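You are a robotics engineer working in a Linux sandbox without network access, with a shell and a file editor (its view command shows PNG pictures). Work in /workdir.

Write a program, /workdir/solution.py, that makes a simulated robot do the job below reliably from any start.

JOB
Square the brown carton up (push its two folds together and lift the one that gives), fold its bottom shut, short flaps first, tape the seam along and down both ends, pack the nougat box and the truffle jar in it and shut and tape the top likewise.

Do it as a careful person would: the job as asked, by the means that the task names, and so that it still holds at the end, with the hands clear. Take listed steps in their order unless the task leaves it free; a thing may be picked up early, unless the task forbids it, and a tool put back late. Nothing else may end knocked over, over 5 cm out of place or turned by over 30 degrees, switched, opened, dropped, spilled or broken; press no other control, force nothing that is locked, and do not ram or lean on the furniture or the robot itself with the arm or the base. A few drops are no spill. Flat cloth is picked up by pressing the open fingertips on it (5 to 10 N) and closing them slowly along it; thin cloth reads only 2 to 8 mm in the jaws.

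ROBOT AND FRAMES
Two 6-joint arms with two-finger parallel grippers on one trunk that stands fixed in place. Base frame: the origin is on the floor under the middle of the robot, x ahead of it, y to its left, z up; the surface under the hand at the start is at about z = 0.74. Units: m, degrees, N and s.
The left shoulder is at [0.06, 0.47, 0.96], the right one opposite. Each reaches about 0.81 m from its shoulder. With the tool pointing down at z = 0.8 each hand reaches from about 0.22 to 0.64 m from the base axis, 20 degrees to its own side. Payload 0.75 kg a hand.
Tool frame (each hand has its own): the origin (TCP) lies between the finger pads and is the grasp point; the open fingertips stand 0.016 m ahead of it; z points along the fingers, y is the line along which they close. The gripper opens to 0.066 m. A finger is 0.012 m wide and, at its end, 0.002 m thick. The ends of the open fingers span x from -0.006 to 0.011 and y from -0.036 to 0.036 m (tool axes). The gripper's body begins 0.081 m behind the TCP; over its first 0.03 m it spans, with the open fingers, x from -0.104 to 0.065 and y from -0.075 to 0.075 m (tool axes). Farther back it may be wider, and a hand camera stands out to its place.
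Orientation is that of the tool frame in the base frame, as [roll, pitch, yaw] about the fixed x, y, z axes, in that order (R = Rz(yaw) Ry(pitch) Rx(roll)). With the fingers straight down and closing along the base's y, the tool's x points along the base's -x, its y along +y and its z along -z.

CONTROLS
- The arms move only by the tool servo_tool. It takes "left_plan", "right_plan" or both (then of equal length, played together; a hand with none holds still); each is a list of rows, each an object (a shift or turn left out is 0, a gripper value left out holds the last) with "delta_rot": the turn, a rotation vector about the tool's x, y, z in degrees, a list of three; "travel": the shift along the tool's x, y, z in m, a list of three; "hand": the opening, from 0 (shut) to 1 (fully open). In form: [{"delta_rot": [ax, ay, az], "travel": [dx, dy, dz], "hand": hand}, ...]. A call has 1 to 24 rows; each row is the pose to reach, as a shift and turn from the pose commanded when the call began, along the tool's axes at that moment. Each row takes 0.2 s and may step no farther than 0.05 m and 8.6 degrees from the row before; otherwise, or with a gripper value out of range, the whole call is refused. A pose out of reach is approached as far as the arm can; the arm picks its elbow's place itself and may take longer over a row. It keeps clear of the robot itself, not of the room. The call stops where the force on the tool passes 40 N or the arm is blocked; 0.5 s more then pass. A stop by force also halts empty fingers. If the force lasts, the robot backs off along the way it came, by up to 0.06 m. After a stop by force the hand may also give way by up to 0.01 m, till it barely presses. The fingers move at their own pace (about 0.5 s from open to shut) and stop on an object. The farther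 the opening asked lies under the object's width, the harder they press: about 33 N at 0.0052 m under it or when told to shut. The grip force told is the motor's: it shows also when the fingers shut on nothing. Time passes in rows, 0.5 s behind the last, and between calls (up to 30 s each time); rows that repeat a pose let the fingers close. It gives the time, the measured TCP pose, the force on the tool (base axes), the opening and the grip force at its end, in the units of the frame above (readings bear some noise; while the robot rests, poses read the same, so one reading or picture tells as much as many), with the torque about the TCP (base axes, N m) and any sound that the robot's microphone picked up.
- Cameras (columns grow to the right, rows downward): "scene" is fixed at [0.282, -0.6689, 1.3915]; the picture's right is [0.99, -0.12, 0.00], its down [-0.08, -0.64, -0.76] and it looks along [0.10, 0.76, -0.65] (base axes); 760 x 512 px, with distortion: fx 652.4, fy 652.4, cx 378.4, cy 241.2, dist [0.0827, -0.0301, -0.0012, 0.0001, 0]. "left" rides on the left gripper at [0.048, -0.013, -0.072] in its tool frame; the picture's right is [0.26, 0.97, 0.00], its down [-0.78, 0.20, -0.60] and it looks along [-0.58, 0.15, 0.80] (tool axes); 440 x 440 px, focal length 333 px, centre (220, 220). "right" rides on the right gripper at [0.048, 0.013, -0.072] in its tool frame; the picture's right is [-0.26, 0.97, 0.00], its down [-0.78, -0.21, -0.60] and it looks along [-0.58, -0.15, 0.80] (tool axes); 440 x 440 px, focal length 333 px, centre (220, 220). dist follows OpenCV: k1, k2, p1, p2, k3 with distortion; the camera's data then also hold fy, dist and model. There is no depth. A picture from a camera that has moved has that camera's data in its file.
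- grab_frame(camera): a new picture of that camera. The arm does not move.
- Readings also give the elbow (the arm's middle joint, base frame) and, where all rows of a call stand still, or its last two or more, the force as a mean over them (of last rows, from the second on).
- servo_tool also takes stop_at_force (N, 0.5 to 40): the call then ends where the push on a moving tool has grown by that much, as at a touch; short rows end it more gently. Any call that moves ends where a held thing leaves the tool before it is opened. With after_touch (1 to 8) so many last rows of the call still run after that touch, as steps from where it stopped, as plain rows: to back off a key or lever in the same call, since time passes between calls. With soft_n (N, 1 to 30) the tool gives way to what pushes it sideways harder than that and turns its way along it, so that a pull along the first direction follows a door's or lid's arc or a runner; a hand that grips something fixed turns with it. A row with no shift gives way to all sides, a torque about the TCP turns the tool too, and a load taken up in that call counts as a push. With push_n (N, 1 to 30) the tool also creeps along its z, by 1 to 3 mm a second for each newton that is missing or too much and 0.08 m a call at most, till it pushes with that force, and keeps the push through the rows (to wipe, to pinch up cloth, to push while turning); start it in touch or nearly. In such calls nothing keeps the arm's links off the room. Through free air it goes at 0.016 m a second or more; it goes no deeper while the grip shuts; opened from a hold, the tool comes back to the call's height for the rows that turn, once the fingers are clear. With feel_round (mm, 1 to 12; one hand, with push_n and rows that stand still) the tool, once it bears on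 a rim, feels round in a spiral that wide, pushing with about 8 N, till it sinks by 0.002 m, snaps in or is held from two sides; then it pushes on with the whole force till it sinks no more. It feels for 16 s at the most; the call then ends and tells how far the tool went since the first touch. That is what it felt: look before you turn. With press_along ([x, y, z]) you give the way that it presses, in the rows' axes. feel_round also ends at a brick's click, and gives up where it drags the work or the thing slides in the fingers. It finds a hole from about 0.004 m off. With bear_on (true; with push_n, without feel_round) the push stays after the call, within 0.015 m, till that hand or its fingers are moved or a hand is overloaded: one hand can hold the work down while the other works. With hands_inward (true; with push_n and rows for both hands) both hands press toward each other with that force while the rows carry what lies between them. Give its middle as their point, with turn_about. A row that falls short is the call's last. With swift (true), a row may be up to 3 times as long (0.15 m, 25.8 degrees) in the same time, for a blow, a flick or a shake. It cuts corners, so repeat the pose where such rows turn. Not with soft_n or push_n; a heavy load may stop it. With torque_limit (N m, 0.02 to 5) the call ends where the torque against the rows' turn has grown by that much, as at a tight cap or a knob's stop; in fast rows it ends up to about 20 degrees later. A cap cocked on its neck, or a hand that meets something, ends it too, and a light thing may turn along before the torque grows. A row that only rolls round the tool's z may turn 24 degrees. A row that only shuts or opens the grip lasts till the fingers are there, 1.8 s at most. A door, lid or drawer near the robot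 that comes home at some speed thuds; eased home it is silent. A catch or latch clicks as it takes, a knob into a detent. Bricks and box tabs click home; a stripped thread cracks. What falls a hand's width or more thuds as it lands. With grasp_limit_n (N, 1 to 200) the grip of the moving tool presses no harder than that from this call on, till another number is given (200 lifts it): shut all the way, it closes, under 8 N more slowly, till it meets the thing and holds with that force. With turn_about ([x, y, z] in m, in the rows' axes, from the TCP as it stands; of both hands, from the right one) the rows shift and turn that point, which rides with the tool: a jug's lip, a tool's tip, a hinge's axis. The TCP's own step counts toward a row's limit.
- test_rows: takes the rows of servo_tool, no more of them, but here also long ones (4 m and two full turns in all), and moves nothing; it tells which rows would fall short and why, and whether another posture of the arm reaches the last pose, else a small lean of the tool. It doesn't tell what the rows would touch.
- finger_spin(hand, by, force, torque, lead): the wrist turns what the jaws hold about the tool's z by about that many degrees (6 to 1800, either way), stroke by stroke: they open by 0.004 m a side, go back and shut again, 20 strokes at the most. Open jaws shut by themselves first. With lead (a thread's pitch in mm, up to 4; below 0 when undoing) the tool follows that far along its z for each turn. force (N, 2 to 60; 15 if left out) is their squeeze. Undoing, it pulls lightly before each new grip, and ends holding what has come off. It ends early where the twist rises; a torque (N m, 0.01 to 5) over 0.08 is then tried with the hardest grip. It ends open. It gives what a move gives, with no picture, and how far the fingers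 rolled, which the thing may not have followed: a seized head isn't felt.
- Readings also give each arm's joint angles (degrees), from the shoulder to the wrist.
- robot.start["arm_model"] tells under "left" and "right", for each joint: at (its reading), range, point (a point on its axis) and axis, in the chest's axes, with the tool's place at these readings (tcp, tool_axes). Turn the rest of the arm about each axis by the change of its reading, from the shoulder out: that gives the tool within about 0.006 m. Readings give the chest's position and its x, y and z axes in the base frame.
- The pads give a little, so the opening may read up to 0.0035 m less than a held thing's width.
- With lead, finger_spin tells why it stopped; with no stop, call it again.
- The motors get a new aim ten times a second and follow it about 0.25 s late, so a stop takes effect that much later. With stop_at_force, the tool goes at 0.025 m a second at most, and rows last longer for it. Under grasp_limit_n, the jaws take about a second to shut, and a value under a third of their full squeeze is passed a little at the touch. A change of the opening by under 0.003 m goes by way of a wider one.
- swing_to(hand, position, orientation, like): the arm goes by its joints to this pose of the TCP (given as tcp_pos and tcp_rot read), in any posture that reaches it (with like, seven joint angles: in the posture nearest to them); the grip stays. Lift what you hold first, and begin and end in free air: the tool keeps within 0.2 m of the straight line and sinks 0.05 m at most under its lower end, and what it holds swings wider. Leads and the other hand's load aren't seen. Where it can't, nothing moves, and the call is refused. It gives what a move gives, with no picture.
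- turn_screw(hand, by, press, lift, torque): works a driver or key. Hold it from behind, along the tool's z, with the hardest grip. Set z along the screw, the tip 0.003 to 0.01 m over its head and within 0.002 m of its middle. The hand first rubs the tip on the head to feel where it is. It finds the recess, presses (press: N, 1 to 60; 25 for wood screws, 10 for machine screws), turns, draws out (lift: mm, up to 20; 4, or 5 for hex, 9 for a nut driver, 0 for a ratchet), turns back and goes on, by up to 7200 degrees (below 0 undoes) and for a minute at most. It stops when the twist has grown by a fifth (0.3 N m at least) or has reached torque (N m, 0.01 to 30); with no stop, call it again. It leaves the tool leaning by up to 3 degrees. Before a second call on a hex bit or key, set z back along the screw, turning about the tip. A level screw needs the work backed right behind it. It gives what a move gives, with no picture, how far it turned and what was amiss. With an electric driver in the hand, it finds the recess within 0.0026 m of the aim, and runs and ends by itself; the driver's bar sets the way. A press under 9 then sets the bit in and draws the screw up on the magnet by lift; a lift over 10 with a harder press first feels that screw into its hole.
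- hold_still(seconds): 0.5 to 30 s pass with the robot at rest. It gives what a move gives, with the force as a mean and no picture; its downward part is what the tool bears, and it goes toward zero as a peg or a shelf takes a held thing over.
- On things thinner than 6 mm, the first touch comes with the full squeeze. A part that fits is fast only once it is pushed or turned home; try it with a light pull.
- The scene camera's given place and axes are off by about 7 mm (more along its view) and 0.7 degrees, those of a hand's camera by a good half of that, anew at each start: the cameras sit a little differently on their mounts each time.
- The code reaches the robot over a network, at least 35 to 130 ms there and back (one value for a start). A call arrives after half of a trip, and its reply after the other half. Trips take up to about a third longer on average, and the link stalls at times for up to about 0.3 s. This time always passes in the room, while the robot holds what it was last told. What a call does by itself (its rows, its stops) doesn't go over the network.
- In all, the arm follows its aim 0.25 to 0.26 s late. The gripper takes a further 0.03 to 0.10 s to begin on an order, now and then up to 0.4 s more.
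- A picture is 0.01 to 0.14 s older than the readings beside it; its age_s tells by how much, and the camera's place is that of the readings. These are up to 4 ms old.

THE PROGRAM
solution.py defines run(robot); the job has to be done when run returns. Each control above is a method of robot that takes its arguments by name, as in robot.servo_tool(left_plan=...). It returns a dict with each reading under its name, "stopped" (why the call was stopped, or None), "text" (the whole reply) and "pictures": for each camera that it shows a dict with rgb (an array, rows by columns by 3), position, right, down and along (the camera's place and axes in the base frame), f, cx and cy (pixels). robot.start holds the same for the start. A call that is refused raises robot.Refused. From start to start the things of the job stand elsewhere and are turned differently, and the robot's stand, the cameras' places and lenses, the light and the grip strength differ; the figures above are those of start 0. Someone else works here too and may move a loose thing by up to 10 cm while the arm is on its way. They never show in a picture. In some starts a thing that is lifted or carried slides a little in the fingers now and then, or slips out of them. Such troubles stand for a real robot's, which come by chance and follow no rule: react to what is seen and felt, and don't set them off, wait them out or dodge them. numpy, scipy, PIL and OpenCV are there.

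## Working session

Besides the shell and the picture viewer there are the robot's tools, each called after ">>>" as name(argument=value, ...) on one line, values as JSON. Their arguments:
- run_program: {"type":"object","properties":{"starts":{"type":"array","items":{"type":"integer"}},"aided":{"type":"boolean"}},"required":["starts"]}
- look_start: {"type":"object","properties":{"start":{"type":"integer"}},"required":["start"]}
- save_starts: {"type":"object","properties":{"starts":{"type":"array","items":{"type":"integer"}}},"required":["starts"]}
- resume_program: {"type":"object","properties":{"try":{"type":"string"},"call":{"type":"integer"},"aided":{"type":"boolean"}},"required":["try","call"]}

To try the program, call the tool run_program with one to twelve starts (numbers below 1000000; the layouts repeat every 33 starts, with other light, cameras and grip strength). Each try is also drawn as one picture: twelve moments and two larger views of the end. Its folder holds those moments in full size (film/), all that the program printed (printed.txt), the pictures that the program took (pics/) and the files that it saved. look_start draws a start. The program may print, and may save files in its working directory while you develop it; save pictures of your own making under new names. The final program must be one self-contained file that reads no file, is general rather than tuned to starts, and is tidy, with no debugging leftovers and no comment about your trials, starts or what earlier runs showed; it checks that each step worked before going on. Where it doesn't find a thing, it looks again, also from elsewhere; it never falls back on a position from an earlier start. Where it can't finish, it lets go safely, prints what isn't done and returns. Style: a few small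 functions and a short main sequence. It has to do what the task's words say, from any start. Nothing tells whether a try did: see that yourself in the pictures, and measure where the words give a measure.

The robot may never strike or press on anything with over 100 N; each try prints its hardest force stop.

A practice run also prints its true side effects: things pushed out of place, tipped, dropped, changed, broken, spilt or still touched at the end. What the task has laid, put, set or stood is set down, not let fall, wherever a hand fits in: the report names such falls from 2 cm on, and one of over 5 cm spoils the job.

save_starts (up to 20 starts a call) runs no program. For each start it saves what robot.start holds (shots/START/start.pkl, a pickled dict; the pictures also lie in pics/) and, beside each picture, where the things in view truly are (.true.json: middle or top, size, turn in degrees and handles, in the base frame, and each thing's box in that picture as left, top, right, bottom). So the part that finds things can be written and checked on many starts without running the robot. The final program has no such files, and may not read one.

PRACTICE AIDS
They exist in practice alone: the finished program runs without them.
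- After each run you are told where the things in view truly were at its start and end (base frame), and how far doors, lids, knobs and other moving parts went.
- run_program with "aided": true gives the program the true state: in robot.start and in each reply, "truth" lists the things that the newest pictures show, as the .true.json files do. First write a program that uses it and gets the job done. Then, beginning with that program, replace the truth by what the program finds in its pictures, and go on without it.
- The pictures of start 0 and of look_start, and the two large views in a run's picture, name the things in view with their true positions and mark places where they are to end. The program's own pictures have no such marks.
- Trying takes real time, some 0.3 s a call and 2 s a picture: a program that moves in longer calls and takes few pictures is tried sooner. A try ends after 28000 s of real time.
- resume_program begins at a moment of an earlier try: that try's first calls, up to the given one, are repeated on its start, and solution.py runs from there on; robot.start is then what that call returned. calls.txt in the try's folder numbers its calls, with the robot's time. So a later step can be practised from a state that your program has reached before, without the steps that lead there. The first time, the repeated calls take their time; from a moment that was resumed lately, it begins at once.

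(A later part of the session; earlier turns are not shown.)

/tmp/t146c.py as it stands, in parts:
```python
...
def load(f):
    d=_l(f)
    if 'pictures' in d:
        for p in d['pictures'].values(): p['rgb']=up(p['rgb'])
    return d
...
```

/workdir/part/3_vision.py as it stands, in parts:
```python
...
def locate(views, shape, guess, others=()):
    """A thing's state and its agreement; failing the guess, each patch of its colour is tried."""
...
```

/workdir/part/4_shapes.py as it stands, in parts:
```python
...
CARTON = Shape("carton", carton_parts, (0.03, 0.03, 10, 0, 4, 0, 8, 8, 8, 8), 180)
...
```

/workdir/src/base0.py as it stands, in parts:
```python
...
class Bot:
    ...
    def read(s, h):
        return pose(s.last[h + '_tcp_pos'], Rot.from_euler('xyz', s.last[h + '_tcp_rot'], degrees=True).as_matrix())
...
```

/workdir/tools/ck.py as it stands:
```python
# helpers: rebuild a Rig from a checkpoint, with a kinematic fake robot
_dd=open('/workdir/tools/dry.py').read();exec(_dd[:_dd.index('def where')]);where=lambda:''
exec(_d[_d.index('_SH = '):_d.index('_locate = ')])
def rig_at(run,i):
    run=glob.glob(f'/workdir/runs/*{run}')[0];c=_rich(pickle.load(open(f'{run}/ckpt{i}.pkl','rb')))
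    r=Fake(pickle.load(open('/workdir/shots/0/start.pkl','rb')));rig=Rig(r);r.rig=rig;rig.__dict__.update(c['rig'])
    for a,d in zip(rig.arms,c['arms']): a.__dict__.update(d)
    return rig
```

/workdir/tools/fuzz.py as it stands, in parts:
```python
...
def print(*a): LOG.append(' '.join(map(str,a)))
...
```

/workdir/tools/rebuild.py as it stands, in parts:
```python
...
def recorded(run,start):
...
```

>>> run_program(starts=[210,255,157,158,159,160,161,162,163,164,165,166])

```text
start 210: the program ran to its end; ended at 1360 s after 599 calls; force stops 0; side effects: none; picture: runs/091_start210/film.png
truly, at the start (base frame, m): brown carton middle [0.445, -0.009, 0.742], turned -93.0 degrees; nougat box middle [0.356, 0.296, 0.757], turned -23.0 degrees; brown carton inside top [0.4, -0.006, 0.813], turned -93.0 degrees; truffle jar middle [0.439, -0.283, 0.776], turned 128.0 degrees; brown carton back bottom flap middle [0.35, -0.143, 0.751], turned to 0.0 degrees (shut 90.0, open 0.0); brown carton back wall middle [0.437, -0.148, 0.751], turned to 178.0 degrees (shut 90.0, open 0.0); brown carton front bottom flap middle [0.358, -0.004, 0.742], turned to 0.0 degrees (shut 90.0, open 0.0); brown carton left bottom flap middle [0.364, 0.026, 0.748], turned to 0.0 degrees (shut 90.0, open 0.0); brown carton back top flap middle [0.523, -0.153, 0.751], turned to 0.0 degrees (shut 90.0, open 0.0); brown carton left wall middle [0.446, 0.021, 0.748], turned to 2.0 degrees (shut 90.0, open 0.0); brown carton front top flap middle [0.531, -0.014, 0.742], turned to 0.0 degrees (shut 90.0, open 0.0); brown carton left top flap middle [0.529, 0.017, 0.748], turned to 0.0 degrees (shut 90.0, open 0.0)
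truly, at the end (base frame, m): nougat box middle [0.354, 0.393, 0.757], turned 180.0 degrees; brown carton inside top [0.415, -0.012, 0.906], turned -44.0 degrees; truffle jar middle [0.392, -0.567, 0.776], turned -7.0 degrees; red tape gun middle [0.548, -0.47, 0.769], turned -20.0 degrees; brown carton front bottom flap middle [0.39, -0.038, 0.912], turned to 90.2 degrees (shut 90.0, open 0.0); brown carton left wall middle [0.342, 0.059, 0.861], turned to 89.8 degrees (shut 90.0, open 0.0)
truly, parts that move: brown carton back bottom flap turns from 90 (shut) to 0 (open) degrees: 0 at the start, -13.3 to 90.4 on the way, 90.1 at the end; brown carton back wall turns from 90 (shut) to 0 (open) degrees: 178 at the start, 45 to 178 on the way, 90.2 at the end; brown carton front bottom flap turns from 90 (shut) to 0 (open) degrees: 0 at the start, -1.4 to 90.4 on the way, 90.2 at the end; brown carton left bottom flap turns from 90 (shut) to 0 (open) degrees: 0 at the start, 0 to 138.5 on the way, 89.9 at the end; brown carton back top flap turns from 90 (shut) to 0 (open) degrees: 0 at the start, 0 to 3 on the way, 1 at the end; brown carton left wall turns from 90 (shut) to 0 (open) degrees: 2 at the start, 2 to 135 on the way, 89.8 at the end; brown carton front top flap turns from 90 (shut) to 0 (open) degrees: 0 at the start, -2.6 to 3.5 on the way, -0.7 at the end; brown carton left top flap turns from 90 (shut) to 0 (open) degrees: 0 at the start, 0 to 0 on the way, 0 at the end
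While moving the nougat box aside: the nougat box is no longer where it was.
While turning the carton over: a move fell short.
While turning the carton over: a move fell short.
While turning the carton over: a move fell short.
While turning the carton over: a move fell short.
While turning the carton over: a move fell short.
While turning the carton over: a move fell short.
Not done: turning the carton over, spreading the long flaps, packing the nougat box, packing the truffle jar, folding the short top flaps, folding the long top flaps, taping the top, putting the tape gun back

start 255: the program ran to its end; ended at 1655 s after 723 calls; force stops 0; side effects: none; picture: runs/091_start255/film.png
truly, at the start (base frame, m): brown carton middle [0.361, 0.145, 0.742], turned -13.0 degrees; nougat box middle [0.394, 0.418, 0.757], turned -79.0 degrees; brown carton inside top [0.352, 0.102, 0.813], turned -13.0 degrees; truffle jar middle [0.371, -0.068, 0.776], turned -92.0 degrees; brown carton front bottom flap middle [0.343, 0.061, 0.742], turned to 0.0 degrees (shut 90.0, open 0.0); brown carton left bottom flap middle [0.314, 0.071, 0.748], turned to 0.0 degrees (shut 90.0, open 0.0); brown carton back bottom flap middle [0.479, 0.031, 0.751], turned to 0.0 degrees (shut 90.0, open 0.0); brown carton left wall middle [0.332, 0.152, 0.748], turned to 2.0 degrees (shut 90.0, open 0.0); brown carton back wall middle [0.498, 0.115, 0.751], turned to 178.0 degrees (shut 90.0, open 0.0); brown carton front top flap middle [0.38, 0.23, 0.742], turned to 0.0 degrees (shut 90.0, open 0.0); brown carton left top flap middle [0.35, 0.232, 0.748], turned to 0.0 degrees (shut 90.0, open 0.0); brown carton back top flap middle [0.517, 0.199, 0.751],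 turned to 0.0 degrees (shut 90.0, open 0.0); red tape gun middle [0.514, -0.241, 0.769], turned 20.0 degrees; leaflet middle [0.764, 0.164, 0.873], turned -90.0 degrees; white wine bottle middle [0.837, 0.57, 0.89], turned -99.0 degrees
truly, at the end (base frame, m): brown carton middle [0.352, -0.095, 0.792], turned 158.0 degrees; red tape gun middle [0.519, -0.245, 0.769], turned 19.0 degrees; brown carton front top flap middle [0.366, -0.062, 0.843], turned to 90.3 degrees (shut 90.0, open 0.0)
truly, parts that move: brown carton front bottom flap turns from 90 (shut) to 0 (open) degrees: 0 at the start, -1 to 90.4 on the way, 90 at the end; brown carton left bottom flap turns from 90 (shut) to 0 (open) degrees: 0 at the start, 0 to 138.8 on the way, 89.7 at the end; brown carton back bottom flap turns from 90 (shut) to 0 (open) degrees: 0 at the start, -12.1 to 90.4 on the way, 90 at the end; brown carton left wall turns from 90 (shut) to 0 (open) degrees: 2 at the start, 2 to 135 on the way, 89.6 at the end; brown carton back wall turns from 90 (shut) to 0 (open) degrees: 178 at the start, 45 to 178 on the way, 90.4 at the end; brown carton front top flap turns from 90 (shut) to 0 (open) degrees: 0 at the start, -112.4 to 90.4 on the way, 90.3 at the end; brown carton left top flap turns from 90 (shut) to 0 (open) degrees: 0 at the start, 0 to 141.1 on the way, 90 at the end; brown carton back top flap turns from 90 (shut) to 0 (open) degrees: 0 at the start, -108.3 to 90.4 on the way, 90.3 at the end
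While moving the truffle jar aside: the truffle jar is no longer where it was.

start 157: the program ran to its end; ended at 1576 s after 697 calls; force stops 0; side effects: none; picture: runs/091_start157/film.png
truly, at the start (base frame, m): brown carton middle [0.403, 0.065, 0.742], turned -78.0 degrees; nougat box middle [0.511, 0.275, 0.757], turned 19.0 degrees; brown carton inside top [0.36, 0.055, 0.813], turned -78.0 degrees; truffle jar middle [0.482, -0.21, 0.776], turned -63.0 degrees; brown carton back bottom flap middle [0.349, -0.09, 0.751], turned to 0.0 degrees (shut 90.0, open 0.0); brown carton right bottom flap middle [0.359, -0.119, 0.744], turned to -0.0 degrees (shut 90.0, open 0.0); brown carton back wall middle [0.433, -0.072, 0.751], turned to 178.0 degrees (shut 90.0, open 0.0); brown carton right wall middle [0.44, -0.101, 0.744], turned to 2.0 degrees (shut 90.0, open 0.0); brown carton front bottom flap middle [0.319, 0.047, 0.742], turned to 0.0 degrees (shut 90.0, open 0.0); brown carton back top flap middle [0.518, -0.053, 0.751], turned to 0.0 degrees (shut 90.0, open 0.0); brown carton left wall middle [0.397, 0.094, 0.748], turned to 2.0 degrees (shut 90.0, open 0.0); brown carton right top flap middle [0.52, -0.083, 0.744], turned to -0.0 degrees (shut 90.0, open 0.0); brown carton left bottom flap middle [0.316, 0.077, 0.748], turned to 0.0 degrees (shut 90.0, open 0.0); brown carton left top flap middle [0.477, 0.112, 0.748], turned to 0.0 degrees (shut 90.0, open 0.0); brown carton front top flap middle [0.488, 0.084, 0.742], turned to 0.0 degrees (shut 90.0, open 0.0); red tape gun middle [0.487, -0.365, 0.769], turned 3.0 degrees
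truly, at the end (base frame, m): brown carton middle [0.351, -0.09, 0.792], turned 157.0 degrees; red tape gun middle [0.493, -0.37, 0.769], turned 2.0 degrees
truly, parts that move: brown carton back bottom flap turns from 90 (shut) to 0 (open) degrees: 0 at the start, -11.5 to 90.4 on the way, 90 at the end; brown carton right bottom flap turns from 90 (shut) to 0 (open) degrees: -0 at the start, -0 to 138.9 on the way, 89.7 at the end; brown carton back wall turns from 90 (shut) to 0 (open) degrees: 178 at the start, 45 to 178 on the way, 90.3 at the end; brown carton right wall turns from 90 (shut) to 0 (open) degrees: 2 at the start, 2 to 135 on the way, 89.7 at the end; brown carton front bottom flap turns from 90 (shut) to 0 (open) degrees: 0 at the start, -0.8 to 90.4 on the way, 90 at the end; brown carton back top flap turns from 90 (shut) to 0 (open) degrees: 0 at the start, -105.6 to 90.4 on the way, 90.3 at the end; brown carton left wall turns from 90 (shut) to 0 (open) degrees: 2 at the start, 2 to 135 on the way, 89.7 at the end; brown carton right top flap turns from 90 (shut) to 0 (open) degrees: -0 at the start, -0 to 138.6 on the way, 90 at the end

start 158: the program ran to its end; ended at 1529 s after 689 calls; force stops 0; side effects: none; picture: runs/091_start158/film.png
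truly, at the start (base frame, m): brown carton middle [0.455, 0.02, 0.742], turned -90.0 degrees; nougat box middle [0.508, 0.251, 0.757], turned -147.0 degrees; brown carton inside top [0.41, 0.02, 0.813], turned -90.0 degrees; truffle jar middle [0.363, -0.264, 0.776], turned -54.0 degrees; brown carton back bottom flap middle [0.369, -0.12, 0.751], turned to 0.0 degrees (shut 90.0, open 0.0); brown carton right bottom flap middle [0.373, -0.15, 0.744], turned to -0.0 degrees (shut 90.0, open 0.0); brown carton left bottom flap middle [0.373, 0.05, 0.748], turned to 0.0 degrees (shut 90.0, open 0.0); brown carton front bottom flap middle [0.369, 0.02, 0.742], turned to 0.0 degrees (shut 90.0, open 0.0); brown carton back wall middle [0.455, -0.12, 0.751], turned to 178.0 degrees (shut 90.0, open 0.0); brown carton right wall middle [0.455, -0.15, 0.744], turned to 2.0 degrees (shut 90.0, open 0.0); brown carton left wall middle [0.455, 0.05, 0.748], turned to 2.0 degrees (shut 90.0, open 0.0); brown carton back top flap middle [0.541, -0.12, 0.751], turned to 0.0 degrees (shut 90.0, open 0.0); brown carton left top flap middle [0.537, 0.05, 0.748], turned to 0.0 degrees (shut 90.0, open 0.0); brown carton right top flap middle [0.537, -0.15, 0.744], turned to -0.0 degrees (shut 90.0, open 0.0); brown carton front top flap middle [0.541, 0.02, 0.742], turned to 0.0 degrees (shut 90.0, open 0.0)
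truly, at the end (base frame, m): brown carton middle [0.351, -0.093, 0.792], turned 156.0 degrees; red tape gun middle [0.488, -0.419, 0.769], turned 9.0 degrees
truly, parts that move: brown carton back bottom flap turns from 90 (shut) to 0 (open) degrees: 0 at the start, -11.5 to 90.4 on the way, 90 at the end; brown carton right bottom flap turns from 90 (shut) to 0 (open) degrees: -0 at the start, -0 to 138.5 on the way, 89.7 at the end; brown carton left bottom flap turns from 90 (shut) to 0 (open) degrees: 0 at the start, 0 to 138.6 on the way, 89.7 at the end; brown carton front bottom flap turns from 90 (shut) to 0 (open) degrees: 0 at the start, -1 to 90.4 on the way, 90 at the end; brown carton back wall turns from 90 (shut) to 0 (open) degrees: 178 at the start, 45 to 178 on the way, 90.2 at the end; brown carton right wall turns from 90 (shut) to 0 (open) degrees: 2 at the start, 2 to 135 on the way, 89.8 at the end; brown carton left wall turns from 90 (shut) to 0 (open) degrees: 2 at the start, 2 to 135 on the way, 89.8 at the end; brown carton back top flap turns from 90 (shut) to 0 (open) degrees: 0 at the start, -109.2 to 90.4 on the way, 90.3 at the end

start 159: the program ran to its end; ended at 1615 s after 720 calls; force stops 0; side effects: none; picture: runs/091_start159/film.png
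truly, at the start (base frame, m): brown carton middle [0.455, 0.02, 0.742], turned -90.0 degrees; nougat box middle [0.49, 0.179, 0.757], turned -26.0 degrees; brown carton inside top [0.41, 0.02, 0.813], turned -90.0 degrees; truffle jar middle [0.416, -0.271, 0.776], turned -48.0 degrees; brown carton left bottom flap middle [0.373, 0.05, 0.748], turned to 0.0 degrees (shut 90.0, open 0.0); brown carton left wall middle [0.455, 0.05, 0.748], turned to 2.0 degrees (shut 90.0, open 0.0); brown carton front bottom flap middle [0.369, 0.02, 0.742], turned to 0.0 degrees (shut 90.0, open 0.0); brown carton back bottom flap middle [0.369, -0.12, 0.751], turned to 0.0 degrees (shut 90.0, open 0.0); brown carton right bottom flap middle [0.373, -0.15, 0.744], turned to -0.0 degrees (shut 90.0, open 0.0); brown carton left top flap middle [0.537, 0.05, 0.748], turned to 0.0 degrees (shut 90.0, open 0.0); brown carton back wall middle [0.455, -0.12, 0.751], turned to 178.0 degrees (shut 90.0, open 0.0); brown carton right wall middle [0.455, -0.15, 0.744], turned to 2.0 degrees (shut 90.0, open 0.0); brown carton front top flap middle [0.541, 0.02, 0.742], turned to 0.0 degrees (shut 90.0, open 0.0); brown carton back top flap middle [0.541, -0.12, 0.751], turned to 0.0 degrees (shut 90.0, open 0.0); brown carton right top flap middle [0.537, -0.15, 0.744], turned to -0.0 degrees (shut 90.0, open 0.0); red tape gun middle [0.489, -0.416, 0.769], turned 10.0 degrees
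truly, at the end (base frame, m): brown carton middle [0.345, -0.092, 0.792], turned 157.0 degrees; red tape gun middle [0.49, -0.417, 0.769], turned 9.0 degrees; brown carton front top flap middle [0.359, -0.059, 0.843], turned to 90.2 degrees (shut 90.0, open 0.0)
truly, parts that move: brown carton left bottom flap turns from 90 (shut) to 0 (open) degrees: 0 at the start, 0 to 138.6 on the way, 89.7 at the end; brown carton left wall turns from 90 (shut) to 0 (open) degrees: 2 at the start, 2 to 135 on the way, 89.5 at the end; brown carton front bottom flap turns from 90 (shut) to 0 (open) degrees: 0 at the start, -1.6 to 90.4 on the way, 90 at the end; brown carton back bottom flap turns from 90 (shut) to 0 (open) degrees: 0 at the start, -12 to 90.4 on the way, 90 at the end; brown carton right bottom flap turns from 90 (shut) to 0 (open) degrees: -0 at the start, -0 to 138.5 on the way, 89.7 at the end; brown carton left top flap turns from 90 (shut) to 0 (open) degrees: 0 at the start, 0 to 140.5 on the way, 90 at the end; brown carton back wall turns from 90 (shut) to 0 (open) degrees: 178 at the start, 45 to 178 on the way, 90.5 at the end; brown carton right wall turns from 90 (shut) to 0 (open) degrees: 2 at the start, 2 to 135 on the way, 89.5 at the end
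While packing the nougat box: the nougat box is no longer where it was.

start 160: the program ran to its end; ended at 1625 s after 713 calls; force stops 0; side effects: none; picture: runs/091_start160/film.png
truly, at the start (base frame, m): brown carton middle [0.405, 0.07, 0.742], turned -90.0 degrees; nougat box middle [0.414, 0.23, 0.757], turned 32.0 degrees; brown carton inside top [0.36, 0.07, 0.813], turned -90.0 degrees; truffle jar middle [0.406, -0.21, 0.776], turned 97.0 degrees; brown carton left bottom flap middle [0.323, 0.1, 0.748], turned to 0.0 degrees (shut 90.0, open 0.0); brown carton back bottom flap middle [0.319, -0.07, 0.751], turned to 0.0 degrees (shut 90.0, open 0.0); brown carton left wall middle [0.405, 0.1, 0.748], turned to 2.0 degrees (shut 90.0, open 0.0); brown carton front bottom flap middle [0.319, 0.07, 0.742], turned to 0.0 degrees (shut 90.0, open 0.0); brown carton back wall middle [0.405, -0.07, 0.751], turned to 178.0 degrees (shut 90.0, open 0.0); brown carton left top flap middle [0.487, 0.1, 0.748], turned to 0.0 degrees (shut 90.0, open 0.0); brown carton front top flap middle [0.491, 0.07, 0.742], turned to 0.0 degrees (shut 90.0, open 0.0); brown carton back top flap middle [0.491, -0.07, 0.751], turned to 0.0 degrees (shut 90.0, open 0.0); red tape gun middle [0.439, -0.366, 0.769], turned 10.0 degrees
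truly, at the end (base frame, m): brown carton middle [0.345, -0.092, 0.792], turned 157.0 degrees; red tape gun middle [0.442, -0.369, 0.769], turned 9.0 degrees
truly, parts that move: brown carton left bottom flap turns from 90 (shut) to 0 (open) degrees: 0 at the start, -0.5 to 138.3 on the way, 89.7 at the end; brown carton back bottom flap turns from 90 (shut) to 0 (open) degrees: 0 at the start, -12 to 90.4 on the way, 90 at the end; brown carton left wall turns from 90 (shut) to 0 (open) degrees: 2 at the start, 2 to 135 on the way, 89.8 at the end; brown carton front bottom flap turns from 90 (shut) to 0 (open) degrees: 0 at the start, -0.9 to 90.4 on the way, 90 at the end; brown carton back wall turns from 90 (shut) to 0 (open) degrees: 178 at the start, 45 to 178 on the way, 90.2 at the end; brown carton left top flap turns from 90 (shut) to 0 (open) degrees: 0 at the start, 0 to 140.7 on the way, 90 at the end; brown carton front top flap turns from 90 (shut) to 0 (open) degrees: 0 at the start, -110.7 to 90.4 on the way, 90.3 at the end; brown carton back top flap turns from 90 (shut) to 0 (open) degrees: 0 at the start, -107.6 to 90.4 on the way, 90.3 at the end

start 161: the program ran to its end; ended at 1581 s after 693 calls; force stops 0; side effects: none; picture: runs/091_start161/film.png
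truly, at the start (base frame, m): brown carton middle [0.334, 0.156, 0.742], turned -108.0 degrees; nougat box middle [0.362, 0.367, 0.757], turned -83.0 degrees; brown carton inside top [0.291, 0.17, 0.813], turned -108.0 degrees; truffle jar middle [0.341, -0.164, 0.776], turned 86.0 degrees; brown carton back wall middle [0.289, 0.023, 0.751], turned to 178.0 degrees (shut 90.0, open 0.0); brown carton back bottom flap middle [0.207, 0.05, 0.751], turned to 0.0 degrees (shut 90.0, open 0.0); brown carton back top flap middle [0.371, -0.004, 0.751], turned to 0.0 degrees (shut 90.0, open 0.0); brown carton left wall middle [0.343, 0.184, 0.748], turned to 2.0 degrees (shut 90.0, open 0.0); brown carton front bottom flap middle [0.252, 0.183, 0.742], turned to 0.0 degrees (shut 90.0, open 0.0); brown carton front top flap middle [0.415, 0.128, 0.742], turned to 0.0 degrees (shut 90.0, open 0.0); brown carton left bottom flap middle [0.265, 0.21, 0.748], turned to 0.0 degrees (shut 90.0, open 0.0); brown carton left top flap middle [0.421, 0.158, 0.748], turned to 0.0 degrees (shut 90.0, open 0.0); leaflet middle [0.629, 0.105, 0.873], turned -92.0 degrees
truly, at the end (base frame, m): brown carton middle [0.329, -0.091, 0.792], turned 155.0 degrees; red tape gun middle [0.488, -0.331, 0.769], turned -12.0 degrees; brown carton front top flap middle [0.344, -0.059, 0.843], turned to 90.3 degrees (shut 90.0, open 0.0)
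truly, parts that move: brown carton back wall turns from 90 (shut) to 0 (open) degrees: 178 at the start, 45 to 178 on the way, 90.4 at the end; brown carton back bottom flap turns from 90 (shut) to 0 (open) degrees: 0 at the start, -11.4 to 90.4 on the way, 90 at the end; brown carton back top flap turns from 90 (shut) to 0 (open) degrees: 0 at the start, -108.1 to 90.5 on the way, 90.3 at the end; brown carton left wall turns from 90 (shut) to 0 (open) degrees: 2 at the start, 2 to 135 on the way, 89.6 at the end; brown carton front bottom flap turns from 90 (shut) to 0 (open) degrees: 0 at the start, -1.5 to 90.4 on the way, 90 at the end; brown carton front top flap turns from 90 (shut) to 0 (open) degrees: 0 at the start, -112.2 to 90.4 on the way, 90.3 at the end; brown carton left bottom flap turns from 90 (shut) to 0 (open) degrees: 0 at the start, 0 to 138.5 on the way, 89.7 at the end; brown carton left top flap turns from 90 (shut) to 0 (open) degrees: 0 at the start, 0 to 140.5 on the way, 90 at the end

start 162: the program ran to its end; ended at 1768 s after 756 calls; force stops 0; side effects: none; picture: runs/091_start162/film.png
truly, at the start (base frame, m): brown carton middle [0.404, 0.012, 0.742], turned -103.0 degrees; nougat box middle [0.54, 0.197, 0.757], turned -167.0 degrees; brown carton inside top [0.361, 0.022, 0.813], turned -103.0 degrees; truffle jar middle [0.409, -0.283, 0.776], turned 174.0 degrees; brown carton left bottom flap middle [0.331, 0.06, 0.748], turned to 0.0 degrees (shut 90.0, open 0.0); brown carton left wall middle [0.411, 0.041, 0.748], turned to 2.0 degrees (shut 90.0, open 0.0); brown carton front bottom flap middle [0.32, 0.031, 0.742], turned to 0.0 degrees (shut 90.0, open 0.0); brown carton left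 top flap middle [0.491, 0.023, 0.748], turned to 0.0 degrees (shut 90.0, open 0.0); brown carton front top flap middle [0.488, -0.007, 0.742], turned to 0.0 degrees (shut 90.0, open 0.0); brown carton back bottom flap middle [0.289, -0.105, 0.751], turned to 0.0 degrees (shut 90.0, open 0.0); brown carton right bottom flap middle [0.286, -0.135, 0.744], turned to -0.0 degrees (shut 90.0, open 0.0); brown carton back wall middle [0.373, -0.124, 0.751], turned to 178.0 degrees (shut 90.0, open 0.0); brown carton right wall middle [0.366, -0.154, 0.744], turned to 2.0 degrees (shut 90.0, open 0.0); brown carton back top flap middle [0.457, -0.144, 0.751], turned to 0.0 degrees (shut 90.0, open 0.0); brown carton right top flap middle [0.447, -0.172, 0.744], turned to -0.0 degrees (shut 90.0, open 0.0)
truly, at the end (base frame, m): brown carton middle [0.349, -0.093, 0.792], turned 158.0 degrees; red tape gun middle [0.506, -0.457, 0.769], turned 20.0 degrees; brown carton front top flap middle [0.362, -0.06, 0.843], turned to 90.3 degrees (shut 90.0, open 0.0)
truly, parts that move: brown carton left bottom flap turns from 90 (shut) to 0 (open) degrees: 0 at the start, 0 to 138.5 on the way, 89.7 at the end; brown carton left wall turns from 90 (shut) to 0 (open) degrees: 2 at the start, 2 to 135 on the way, 89.4 at the end; brown carton front bottom flap turns from 90 (shut) to 0 (open) degrees: 0 at the start, -0.5 to 90.4 on the way, 90 at the end; brown carton left top flap turns from 90 (shut) to 0 (open) degrees: 0 at the start, 0 to 141.2 on the way, 90 at the end; brown carton front top flap turns from 90 (shut) to 0 (open) degrees: 0 at the start, -111.1 to 90.4 on the way, 90.3 at the end; brown carton back bottom flap turns from 90 (shut) to 0 (open) degrees: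 0 at the start, -12.3 to 90.4 on the way, 90 at the end; brown carton right bottom flap turns from 90 (shut) to 0 (open) degrees: -0 at the start, -0 to 138.6 on the way, 89.7 at the end; brown carton back wall turns from 90 (shut) to 0 (open) degrees: 178 at the start, 45 to 178 on the way, 90.6 at the end
While packing the truffle jar: the truffle jar slipped out of the fingers.
While packing the truffle jar: the truffle jar slipped out of the fingers.

start 163: the program ran to its end; ended at 1673 s after 723 calls; force stops 0; side effects: none; picture: runs/091_start163/film.png
truly, at the start (base frame, m): brown carton middle [0.297, 0.007, 0.742], turned 7.0 degrees; nougat box middle [0.333, 0.308, 0.757], turned -80.0 degrees; brown carton inside top [0.302, -0.038, 0.813], turned 7.0 degrees; truffle jar middle [0.346, -0.15, 0.776], turned -83.0 degrees; brown carton left bottom flap middle [0.276, -0.079, 0.748], turned to 0.0 degrees (shut 90.0, open 0.0); brown carton front bottom flap middle [0.307, -0.079, 0.742], turned to 0.0 degrees (shut 90.0, open 0.0); brown carton back bottom flap middle [0.445, -0.063, 0.751], turned to 0.0 degrees (shut 90.0, open 0.0); brown carton left wall middle [0.267, 0.003, 0.748], turned to 2.0 degrees (shut 90.0, open 0.0); brown carton back wall middle [0.436, 0.023, 0.751], turned to 178.0 degrees (shut 90.0, open 0.0); red tape gun middle [0.489, -0.337, 0.769], turned 24.0 degrees; brown carton left top flap middle [0.257, 0.085, 0.748], turned to 0.0 degrees (shut 90.0, open 0.0); brown carton front top flap middle [0.287, 0.093, 0.742], turned to 0.0 degrees (shut 90.0, open 0.0); brown carton back top flap middle [0.426, 0.108, 0.751], turned to 0.0 degrees (shut 90.0, open 0.0)
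truly, at the end (base frame, m): brown carton middle [0.349, -0.096, 0.792], turned 156.0 degrees; red tape gun middle [0.489, -0.339, 0.769], turned 23.0 degrees; brown carton front top flap middle [0.363, -0.064, 0.843], turned to 90.3 degrees (shut 90.0, open 0.0)
truly, parts that move: brown carton left bottom flap turns from 90 (shut) to 0 (open) degrees: 0 at the start, 0 to 138.5 on the way, 89.7 at the end; brown carton front bottom flap turns from 90 (shut) to 0 (open) degrees: 0 at the start, -1.5 to 90.4 on the way, 90 at the end; brown carton back bottom flap turns from 90 (shut) to 0 (open) degrees: 0 at the start, -12.5 to 90.4 on the way, 90 at the end; brown carton left wall turns from 90 (shut) to 0 (open) degrees: 2 at the start, 2 to 135 on the way, 89.6 at the end; brown carton back wall turns from 90 (shut) to 0 (open) degrees: 178 at the start, 45 to 178 on the way, 90.4 at the end; brown carton left top flap turns from 90 (shut) to 0 (open) degrees: 0 at the start, 0 to 140.9 on the way, 90 at the end; brown carton front top flap turns from 90 (shut) to 0 (open) degrees: 0 at the start, -111.7 to 90.4 on the way, 90.3 at the end; brown carton back top flap turns from 90 (shut) to 0 (open) degrees: 0 at the start, -107.5 to 90.4 on the way, 90.3 at the end

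start 164: the program ran to its end; ended at 1608 s after 725 calls; force stops 0; side effects: none; picture: runs/091_start164/film.png
truly, at the start (base frame, m): brown carton middle [0.405, 0.07, 0.742], turned -90.0 degrees; nougat box middle [0.415, 0.232, 0.757], turned 177.0 degrees; brown carton inside top [0.36, 0.07, 0.813], turned -90.0 degrees; truffle jar middle [0.386, -0.215, 0.776], turned -9.0 degrees; brown carton back bottom flap middle [0.319, -0.07, 0.751], turned to 0.0 degrees (shut 90.0, open 0.0); brown carton back wall middle [0.405, -0.07, 0.751], turned to 178.0 degrees (shut 90.0, open 0.0); brown carton left wall middle [0.405, 0.1, 0.748], turned to 2.0 degrees (shut 90.0, open 0.0); brown carton left bottom flap middle [0.323, 0.1, 0.748], turned to 0.0 degrees (shut 90.0, open 0.0); brown carton front bottom flap middle [0.319, 0.07, 0.742], turned to 0.0 degrees (shut 90.0, open 0.0); brown carton left top flap middle [0.487, 0.1, 0.748], turned to 0.0 degrees (shut 90.0, open 0.0); brown carton back top flap middle [0.491, -0.07, 0.751], turned to 0.0 degrees (shut 90.0, open 0.0); brown carton front top flap middle [0.491, 0.07, 0.742], turned to 0.0 degrees (shut 90.0, open 0.0); red tape gun middle [0.439, -0.366, 0.769], turned 10.0 degrees
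truly, at the end (base frame, m): brown carton middle [0.341, -0.092, 0.792], turned 158.0 degrees; red tape gun middle [0.439, -0.365, 0.769], turned 9.0 degrees
truly, parts that move: brown carton back bottom flap turns from 90 (shut) to 0 (open) degrees: 0 at the start, -12.2 to 90.4 on the way, 90 at the end; brown carton back wall turns from 90 (shut) to 0 (open) degrees: 178 at the start, 45 to 178 on the way, 90.5 at the end; brown carton left wall turns from 90 (shut) to 0 (open) degrees: 2 at the start, 2 to 135 on the way, 89.5 at the end; brown carton left bottom flap turns from 90 (shut) to 0 (open) degrees: 0 at the start, 0 to 139 on the way, 89.7 at the end; brown carton front bottom flap turns from 90 (shut) to 0 (open) degrees: 0 at the start, -1.5 to 90.4 on the way, 90 at the end; brown carton left top flap turns from 90 (shut) to 0 (open) degrees: 0 at the start, 0 to 140.9 on the way, 90 at the end; brown carton back top flap turns from 90 (shut) to 0 (open) degrees: 0 at the start, -108.4 to 90.4 on the way, 90.3 at the end; brown carton front top flap turns from 90 (shut) to 0 (open) degrees: 0 at the start, -111.8 to 90.4 on the way, 90.3 at the end
While packing the truffle jar: the truffle jar is no longer where it was.

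start 165: the program ran to its end; ended at 1558 s after 697 calls; force stops 0; side effects: none; picture: runs/091_start165/film.png
truly, at the start (base frame, m): brown carton middle [0.35, 0.048, 0.742], turned -84.0 degrees; nougat box middle [0.363, 0.304, 0.757], turned 71.0 degrees; brown carton inside top [0.306, 0.043, 0.813], turned -84.0 degrees; truffle jar middle [0.445, -0.289, 0.776], turned -171.0 degrees; brown carton back wall middle [0.365, -0.091, 0.751], turned to 178.0 degrees (shut 90.0, open 0.0); brown carton back bottom flap middle [0.279, -0.101, 0.751], turned to 0.0 degrees (shut 90.0, open 0.0); brown carton back top flap middle [0.451, -0.082, 0.751], turned to 0.0 degrees (shut 90.0, open 0.0); brown carton front bottom flap middle [0.264, 0.038, 0.742], turned to 0.0 degrees (shut 90.0, open 0.0); brown carton left bottom flap middle [0.265, 0.069, 0.748], turned to 0.0 degrees (shut 90.0, open 0.0); brown carton left wall middle [0.347, 0.078, 0.748], turned to 2.0 degrees (shut 90.0, open 0.0); brown carton front top flap middle [0.436, 0.057, 0.742], turned to 0.0 degrees (shut 90.0, open 0.0); brown carton left top flap middle [0.429, 0.086, 0.748], turned to 0.0 degrees (shut 90.0, open 0.0); leaflet middle [0.649, 0.077, 0.873], turned -79.0 degrees; red tape gun middle [0.438, -0.456, 0.769], turned -8.0 degrees
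truly, at the end (base frame, m): brown carton middle [0.324, -0.097, 0.792], turned 157.0 degrees; red tape gun middle [0.438, -0.455, 0.769], turned -9.0 degrees; brown carton front top flap middle [0.338, -0.064, 0.843], turned to 90.3 degrees (shut 90.0, open 0.0)
truly, parts that move: brown carton back wall turns from 90 (shut) to 0 (open) degrees: 178 at the start, 45 to 178 on the way, 90.2 at the end; brown carton back bottom flap turns from 90 (shut) to 0 (open) degrees: 0 at the start, -12.6 to 90.4 on the way, 90 at the end; brown carton back top flap turns from 90 (shut) to 0 (open) degrees: 0 at the start, -106.7 to 90.4 on the way, 90.3 at the end; brown carton front bottom flap turns from 90 (shut) to 0 (open) degrees: 0 at the start, -1.5 to 90.4 on the way, 90 at the end; brown carton left bottom flap turns from 90 (shut) to 0 (open) degrees: 0 at the start, 0 to 138.8 on the way, 89.7 at the end; brown carton left wall turns from 90 (shut) to 0 (open) degrees: 2 at the start, 2 to 135 on the way, 89.8 at the end; brown carton front top flap turns from 90 (shut) to 0 (open) degrees: 0 at the start, -112.2 to 90.4 on the way, 90.3 at the end; brown carton left top flap turns from 90 (shut) to 0 (open) degrees: 0 at the start, 0 to 140.9 on the way, 90 at the end

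start 166: the program ran to its end; ended at 1522 s after 692 calls; force stops 0; side effects: none; picture: runs/091_start166/film.png
truly, at the start (base frame, m): brown carton middle [0.414, -0.07, 0.742], turned -97.0 degrees; nougat box middle [0.44, 0.226, 0.757], turned 145.0 degrees; brown carton inside top [0.369, -0.065, 0.813], turned -97.0 degrees; truffle jar middle [0.292, -0.325, 0.776], turned 60.0 degrees; red tape gun middle [0.409, -0.489, 0.769], turned 7.0 degrees; brown carton back top flap middle [0.482, -0.22, 0.751], turned to 0.0 degrees (shut 90.0, open 0.0); brown carton left bottom flap middle [0.336, -0.03, 0.748], turned to 0.0 degrees (shut 90.0, open 0.0); brown carton back wall middle [0.396, -0.209, 0.751], turned to 178.0 degrees (shut 90.0, open 0.0); brown carton left wall middle [0.417, -0.04, 0.748], turned to 2.0 degrees (shut 90.0, open 0.0); brown carton front bottom flap middle [0.328, -0.06, 0.742], turned to 0.0 degrees (shut 90.0, open 0.0); brown carton back bottom flap middle [0.311, -0.198, 0.751], turned to 0.0 degrees (shut 90.0, open 0.0); brown carton left top flap middle [0.499, -0.051, 0.748], turned to 0.0 degrees (shut 90.0, open 0.0); brown carton front top flap middle [0.499, -0.081, 0.742], turned to 0.0 degrees (shut 90.0, open 0.0); leaflet middle [0.725, -0.094, 0.873], turned -72.0 degrees
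truly, at the end (base frame, m): brown carton middle [0.356, -0.09, 0.792], turned 158.0 degrees; red tape gun middle [0.412, -0.49, 0.769], turned 6.0 degrees
truly, parts that move: brown carton back top flap turns from 90 (shut) to 0 (open) degrees: 0 at the start, -104.8 to 90.4 on the way, 90.3 at the end; brown carton left bottom flap turns from 90 (shut) to 0 (open) degrees: 0 at the start, 0 to 138.8 on the way, 89.7 at the end; brown carton back wall turns from 90 (shut) to 0 (open) degrees: 178 at the start, 45 to 178 on the way, 90.3 at the end; brown carton left wall turns from 90 (shut) to 0 (open) degrees: 2 at the start, 2 to 135 on the way, 89.7 at the end; brown carton front bottom flap turns from 90 (shut) to 0 (open) degrees: 0 at the start, -1 to 90.4 on the way, 90 at the end; brown carton back bottom flap turns from 90 (shut) to 0 (open) degrees: 0 at the start, -12.2 to 90.4 on the way, 90 at the end; brown carton left top flap turns from 90 (shut) to 0 (open) degrees: 0 at the start, 0 to 141.2 on the way, 90 at the end; brown carton front top flap turns from 90 (shut) to 0 (open) degrees: 0 at the start, -112 to 90.4 on the way, 90.3 at the end
```

```bash
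cd /workdir && ls runs/091_start210 && grep -n -i "short\|reach" runs/091_start210/calls.txt | cut -c1-420 | head -20
```

```text
calls.txt
film
film.png
pics
printed.txt
solution.py
```

View /workdir/runs/091_start210/film.png

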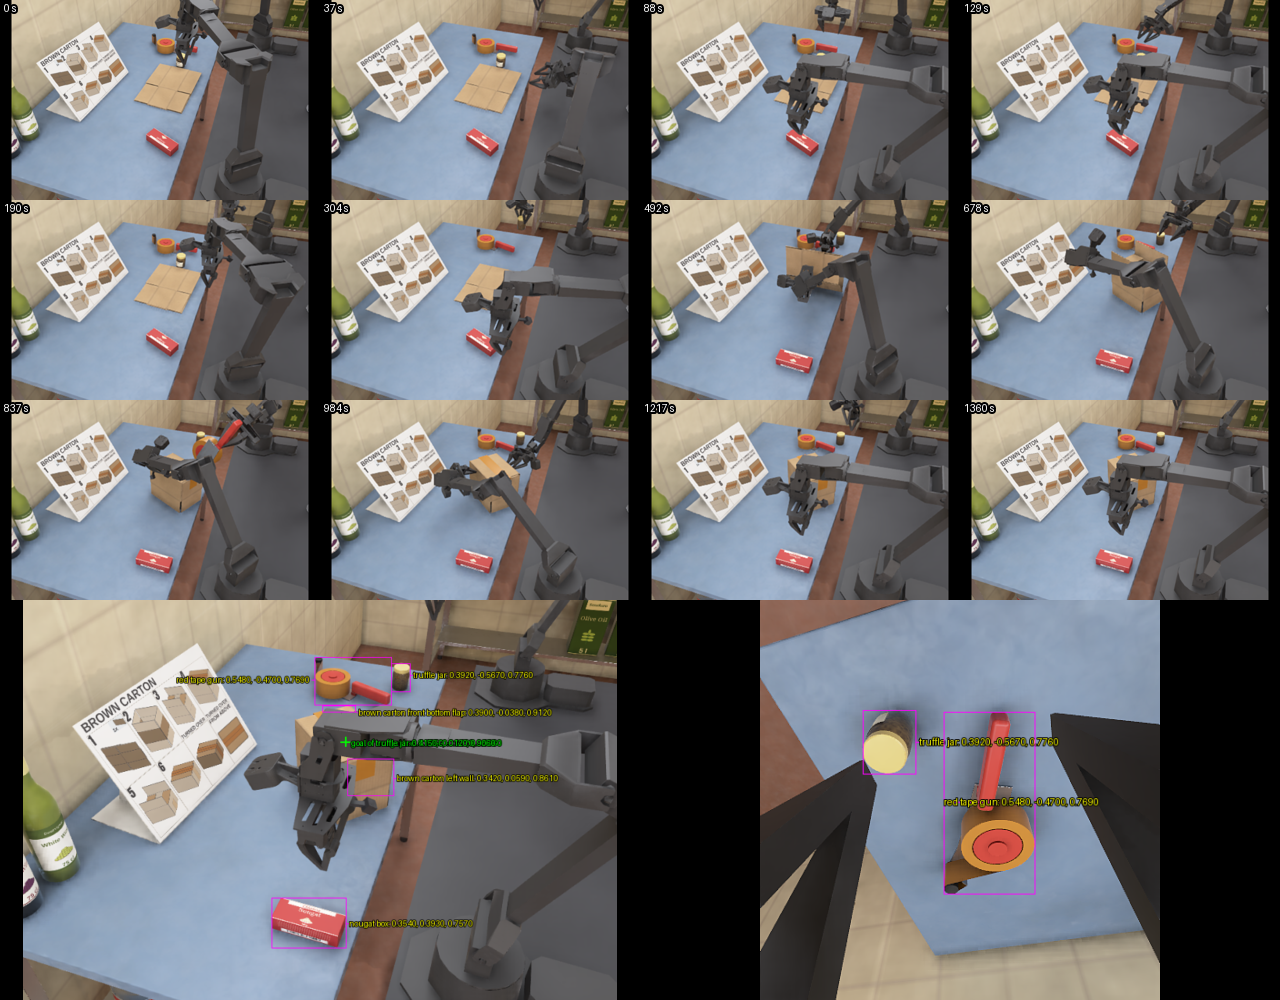

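```bash
cd /workdir && sed -n 1,3p runs/091_start210/calls.txt | cut -c1-600; awk '{print}' runs/091_start210/calls.txt | cut -c1-260 | sed -n 415,470p; cat tools/rebuild.py; ls tools
```

```text
1 0.8 s swing_to
2 1.6 s swing_to
3 4.7 s servo_tool
415 887.9 s hold_still
416 888.0 s grab_frame
417 888.1 s grab_frame
418 893.0 s servo_tool
419 894.1 s hold_still
420 894.2 s grab_frame
421 899.8 s servo_tool
422 903.2 s servo_tool
423 908.8 s servo_tool
424 914.2 s servo_tool
425 915.3 s servo_tool
426 916.4 s hold_still
427 916.5 s grab_frame
428 922.1 s servo_tool
429 924.7 s servo_tool
430 929.8 s servo_tool
431 934.8 s servo_tool
432 935.6 s servo_tool
433 936.8 s hold_still
434 936.9 s grab_frame
435 937.0 s grab_frame
436 951.3 s servo_tool
437 953.9 s servo_tool
438 959.4 s servo_tool
439 964.9 s servo_tool
440 966.4 s servo_tool
441 967.5 s hold_still
442 967.6 s grab_frame
443 967.7 s grab_frame
444 969.3 s servo_tool
445 972.4 s servo_tool
446 974.2 s servo_tool
447 976.0 s servo_tool
448 977.9 s servo_tool
449 979.2 s servo_tool
450 980.1 s swing_to
451 980.9 s swing_to
452 981.8 s swing_to
453 982.6 s swing_to
454 984.0 s servo_tool
455 986.1 s servo_tool
456 987.1 s servo_tool
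457 989.1 s servo_tool
458 993.4 s servo_tool
459 998.9 s servo_tool
460 1002.1 s servo_tool
461 1007.1 s servo_tool
462 1012.2 s servo_tool
463 1013.2 s servo_tool
464 1014.3 s hold_still
465 1014.4 s grab_frame
466 1014.5 s grab_frame
467 1029.2 s servo_tool
468 1032.9 s servo_tool
469 1038.4 s servo_tool
470 1043.8 s servo_tool
# rebuild.py RUN START : calibration of a final-build run, from its pictures
exec(open('/workdir/tools/ck.py').read())
import json
def recorded(run,start):
    st=pickle.load(open(f'/workdir/shots/{start}/start.pkl','rb'));r=Fake(st);rig=Rig(r)
    cam=lambda d:pose(d['position'],axes(d['along'],d['right']))
    given={a.name:np.linalg.inv(a.read)@cam(st['pictures'][a.name]) for a in rig.arms}
    fs=sorted(glob.glob(f'/workdir/runs/{run}/pics/*.png'),key=lambda f:int(os.path.basename(f).split('_')[0]))[3:]
    def view(f):
        a=rig.left if 'left' in f else rig.right;d=json.load(open(f[:-3]+'json'));d['rgb']=cv2.imread(f)[:,:,::-1].copy()
        a.read=cam(d)@np.linalg.inv(given[a.name])
        if a.table_colour is None: a.table_colour=table_colour([st['pictures'][a.name]['rgb'],d['rgb']])
        return View(a,d)
    it=iter(fs);rig.look=lambda arms:[view(next(it)) for a in arms];rig.travel=lambda *a:None;rig.relax=lambda:None
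    survey(rig)
    for k in('look','travel','relax'): del rig.__dict__[k]
    return rig,lambda n:view(next(f for f in fs if int(os.path.basename(f).split('_')[0])>=n))
if len(sys.argv)>2:
    rig,view=recorded(*sys.argv[1:3]);print([a.offsets for a in rig.arms],{k.name:v for k,v in rig.things.items()},rig.site)
    rig.gun_home=rig.things[GUN];rig.gun_rest=rig.things[GUN]=free_place(rig,rig.right,GUN,-20)
    for s in(JAR,NOUGAT): rig.things[s]=free_place(rig,arm_for(rig,s),s,0)
    del rig.things[FLAT];rig.things[CARTON]=np.r_[rig.site,-29,0,90,0,51,87,51,87.];print({k.name:v for k,v in rig.things.items()})
    pickle.dump(_plain(dict(rig={k:v for k,v in rig.__dict__.items() if k not in('robot','arms','left','right')},arms=[{k:a.__dict__[k] for k in('offsets','mount','table_colour')} for a in rig.arms],
       views=[view(n) for n in(414,418,422,426,430,434,453,457,461,464,468)])),open('/workdir/rebuilt.pkl','wb'))
calls.py
cam.py
ck.py
dry.py
dry_extra.py
ed.py
expo.py
fit0.py
flapbad.py
flapstat.py
fuzz.py
gl.py
gs.py
gun.py
gun2.py
held.py
inside.py
item.py
jump.py
last.sh
lat.py
lib.py
mk.sh
mont.py
o.sh
ov.py
pic.py
proof.py
rebuild.py
refit.py
s.sh
shear.py
short.py
snd.py
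sq.py
tab.py
tr.py
warm.py
```

```bash
cd /workdir && cat tools/ck.py | head -60; cat tools/mk.sh; python3 -c "
import pickle;st=pickle.load(open('shots/210/start.pkl','rb'))
for s in ('left','right'):
    m=st['arm_model'][s]
    print(m if not isinstance(m,dict) else {k:(v if k!='joints' else [j['range'] for j in v]) for k,v in m.items()})
" | cut -c1-900; ls runs/091_start210/pics | tail -120 | grep png | tr '\n' ' '
```

```text
# helpers: rebuild a Rig from a checkpoint, with a kinematic fake robot
_dd=open('/workdir/tools/dry.py').read();exec(_dd[:_dd.index('def where')]);where=lambda:''
exec(_d[_d.index('_SH = '):_d.index('_locate = ')])
def rig_at(run,i):
    run=glob.glob(f'/workdir/runs/*{run}')[0];c=_rich(pickle.load(open(f'{run}/ckpt{i}.pkl','rb')))
    r=Fake(pickle.load(open('/workdir/shots/0/start.pkl','rb')));rig=Rig(r);r.rig=rig;rig.__dict__.update(c['rig'])
    for a,d in zip(rig.arms,c['arms']): a.__dict__.update(d)
    return rig
#!/bin/bash
# usage: mk.sh "dict(last=3,snap=['square'])"  |  mk.sh final
cd /workdir; cat part/*.py > solution.py
if [ "$1" != final ]; then echo "DEV = ${1:-dict()}" >> solution.py; cat src/dev.py >> solution.py; fi
python3 -m py_compile solution.py && wc -l solution.py; date +%T
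{'at': [50.53, 9.43, 0.0, 72.87, 0.04, 98.6, 50.36], 'range': [[-175.0, 175.0], [-104.0, 70.0], [0.0, 0.0], [2.0, 178.0], [-175.0, 175.0], [-105.0, 126.0], [-175.0, 175.0]], 'point': [[0.06, 0.47, -0.0481], [0.06, 0.47, 0.0], [0.06, 0.47, 0.0], [0.1286, 0.3867, 0.2862], [0.2546, 0.2337, 0.313], [0.3176, 0.1572, 0.3264], [0.3165, 0.1584, 0.2217]], 'axis': [[0.0, 0.0, -1.0], [0.7719, 0.6357, 0.0], [0.0, 0.0, 0.0], [0.7719, 0.6357, 0.0], [-0.63, 0.765, -0.1341], [0.772, 0.6356, -0.0008], [0.0105, -0.0115, 0.9999]], 'slides': [False, False, False, False, False, False, False], 'tcp': [0.3156, 0.1595, 0.1267], 'tool_axes': [[-1.0, 0.0022, 0.0097], [0.0023, 0.9999, 0.0115], [-0.0097, 0.0115, -0.9999]]}
{'at': [50.78, 9.8, 0.0, 75.95, 0.03, 95.24, 50.48], 'range': [[-175.0, 175.0], [-104.0, 70.0], [0.0, 0.0], [2.0, 178.0], [-175.0, 175.0], [-105.0, 126.0], [-175.0, 175.0]], 'point': [[0.06, -0.47, -0.048], [0.06, -0.47, 0.0], [0.06, -0.47, 0.0], [0.1294, -0.385, 0.2855], [0.2555, -0.2305, 0.3003], [0.3186, -0.1532, 0.3077], [0.3174, -0.1546, 0.203]], 'axis': [[0.0, 0.0, 1.0], [-0.7747, 0.6323, 0.0], [0.0, 0.0, 0.0], [-0.7747, 0.6323, 0.0], [0.6306, 0.7726, 0.0742], [-0.7747, 0.6323, 0.0005], [-0.0113, -0.0131, -0.9999]], 'slides': [False, False, False, False, False, False, False], 'tcp': [0.3164, -0.1558, 0.108], 'tool_axes': [[-0.9999, -0.0044, 0.0106], [-0.0045, 0.9999, -0.013], [-0.0105, -0.0131, -0.9999]]}
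292_left.png 293_right.png 296_right.png 308_left.png 309_right.png 314_left.png 315_right.png 319_left.png 320_right.png 341_left.png 342_right.png 347_left.png 348_right.png 351_left.png 363_left.png 364_right.png 369_left.png 370_right.png 375_left.png 376_right.png 395_left.png 396_right.png 401_left.png 402_right.png 406_right.png 411_right.png 417_right.png 423_left.png 433_left.png 453_right.png 463_left.png 464_right.png 467_left.png 468_right.png 471_left.png 478_right.png 486_left.png 487_right.png 494_left.png 495_right.png 518_left.png 519_right.png 527_left.png 528_right.png 551_left.png 552_right.png 559_left.png 560_right.png 579_left.png 580_right.png 587_left.png 588_right.png 607_left.png 608_right.png 615_left.png 616_right.png 635_left.png 636_right.png 643_left.png 644_right.png 
```

```bash
cd /workdir && cat > tools/to.py <<'E'
import sys
sys.argv=sys.argv[:1]
exec(open('/workdir/tools/rebuild.py').read())
np.set_printoptions(precision=3,suppress=True,linewidth=160)
rig,view=recorded('091_start210',210)
print([a.offsets for a in rig.arms],rig.site)
for n in (486,518,551,579,607,635):
    vs=[view(n),view(n+1)]
    st,sc=locate(vs,CARTON,np.r_[rig.site,-32,0,90,0,90,90,90,90.])
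    print(n,st,sc)
pickle.dump(([a.offsets for a in rig.arms],rig.site),open('/workdir/to210.pkl','wb'))
E
OMP_NUM_THREADS=1 python3 tools/to.py
```

```text
[array([-0.395,  0.034,  0.257, -0.048, -1.376,  0.887]), array([-0.029,  0.083,  0.158, -1.735,  0.774, -1.389])] [ 0.38 -0.02]
486 [  0.391  -0.019 -28.651   0.     90.138   0.     87.293  90.     85.59   90.   ] 0.9846646548007637
518 [  0.403  -0.013 -42.948   0.     90.604   0.     87.826  90.     85.634  91.069] 0.9819186008284568
551 [  0.415  -0.016 -44.562   0.     90.347   0.     88.399  90.     85.911  90.833] 0.9822485207100592
579 [  0.415  -0.016 -44.439   0.     90.111   0.     86.469  90.     86.119  90.778] 0.9826976265517463
607 [  0.415  -0.016 -44.472   0.     90.178   0.     86.72   90.     86.536  91.835] 0.9862890247827486
635 [  0.415  -0.016 -44.367   0.     90.271   0.     90.372  89.767  87.155  90.766] 0.9832560535806285
```

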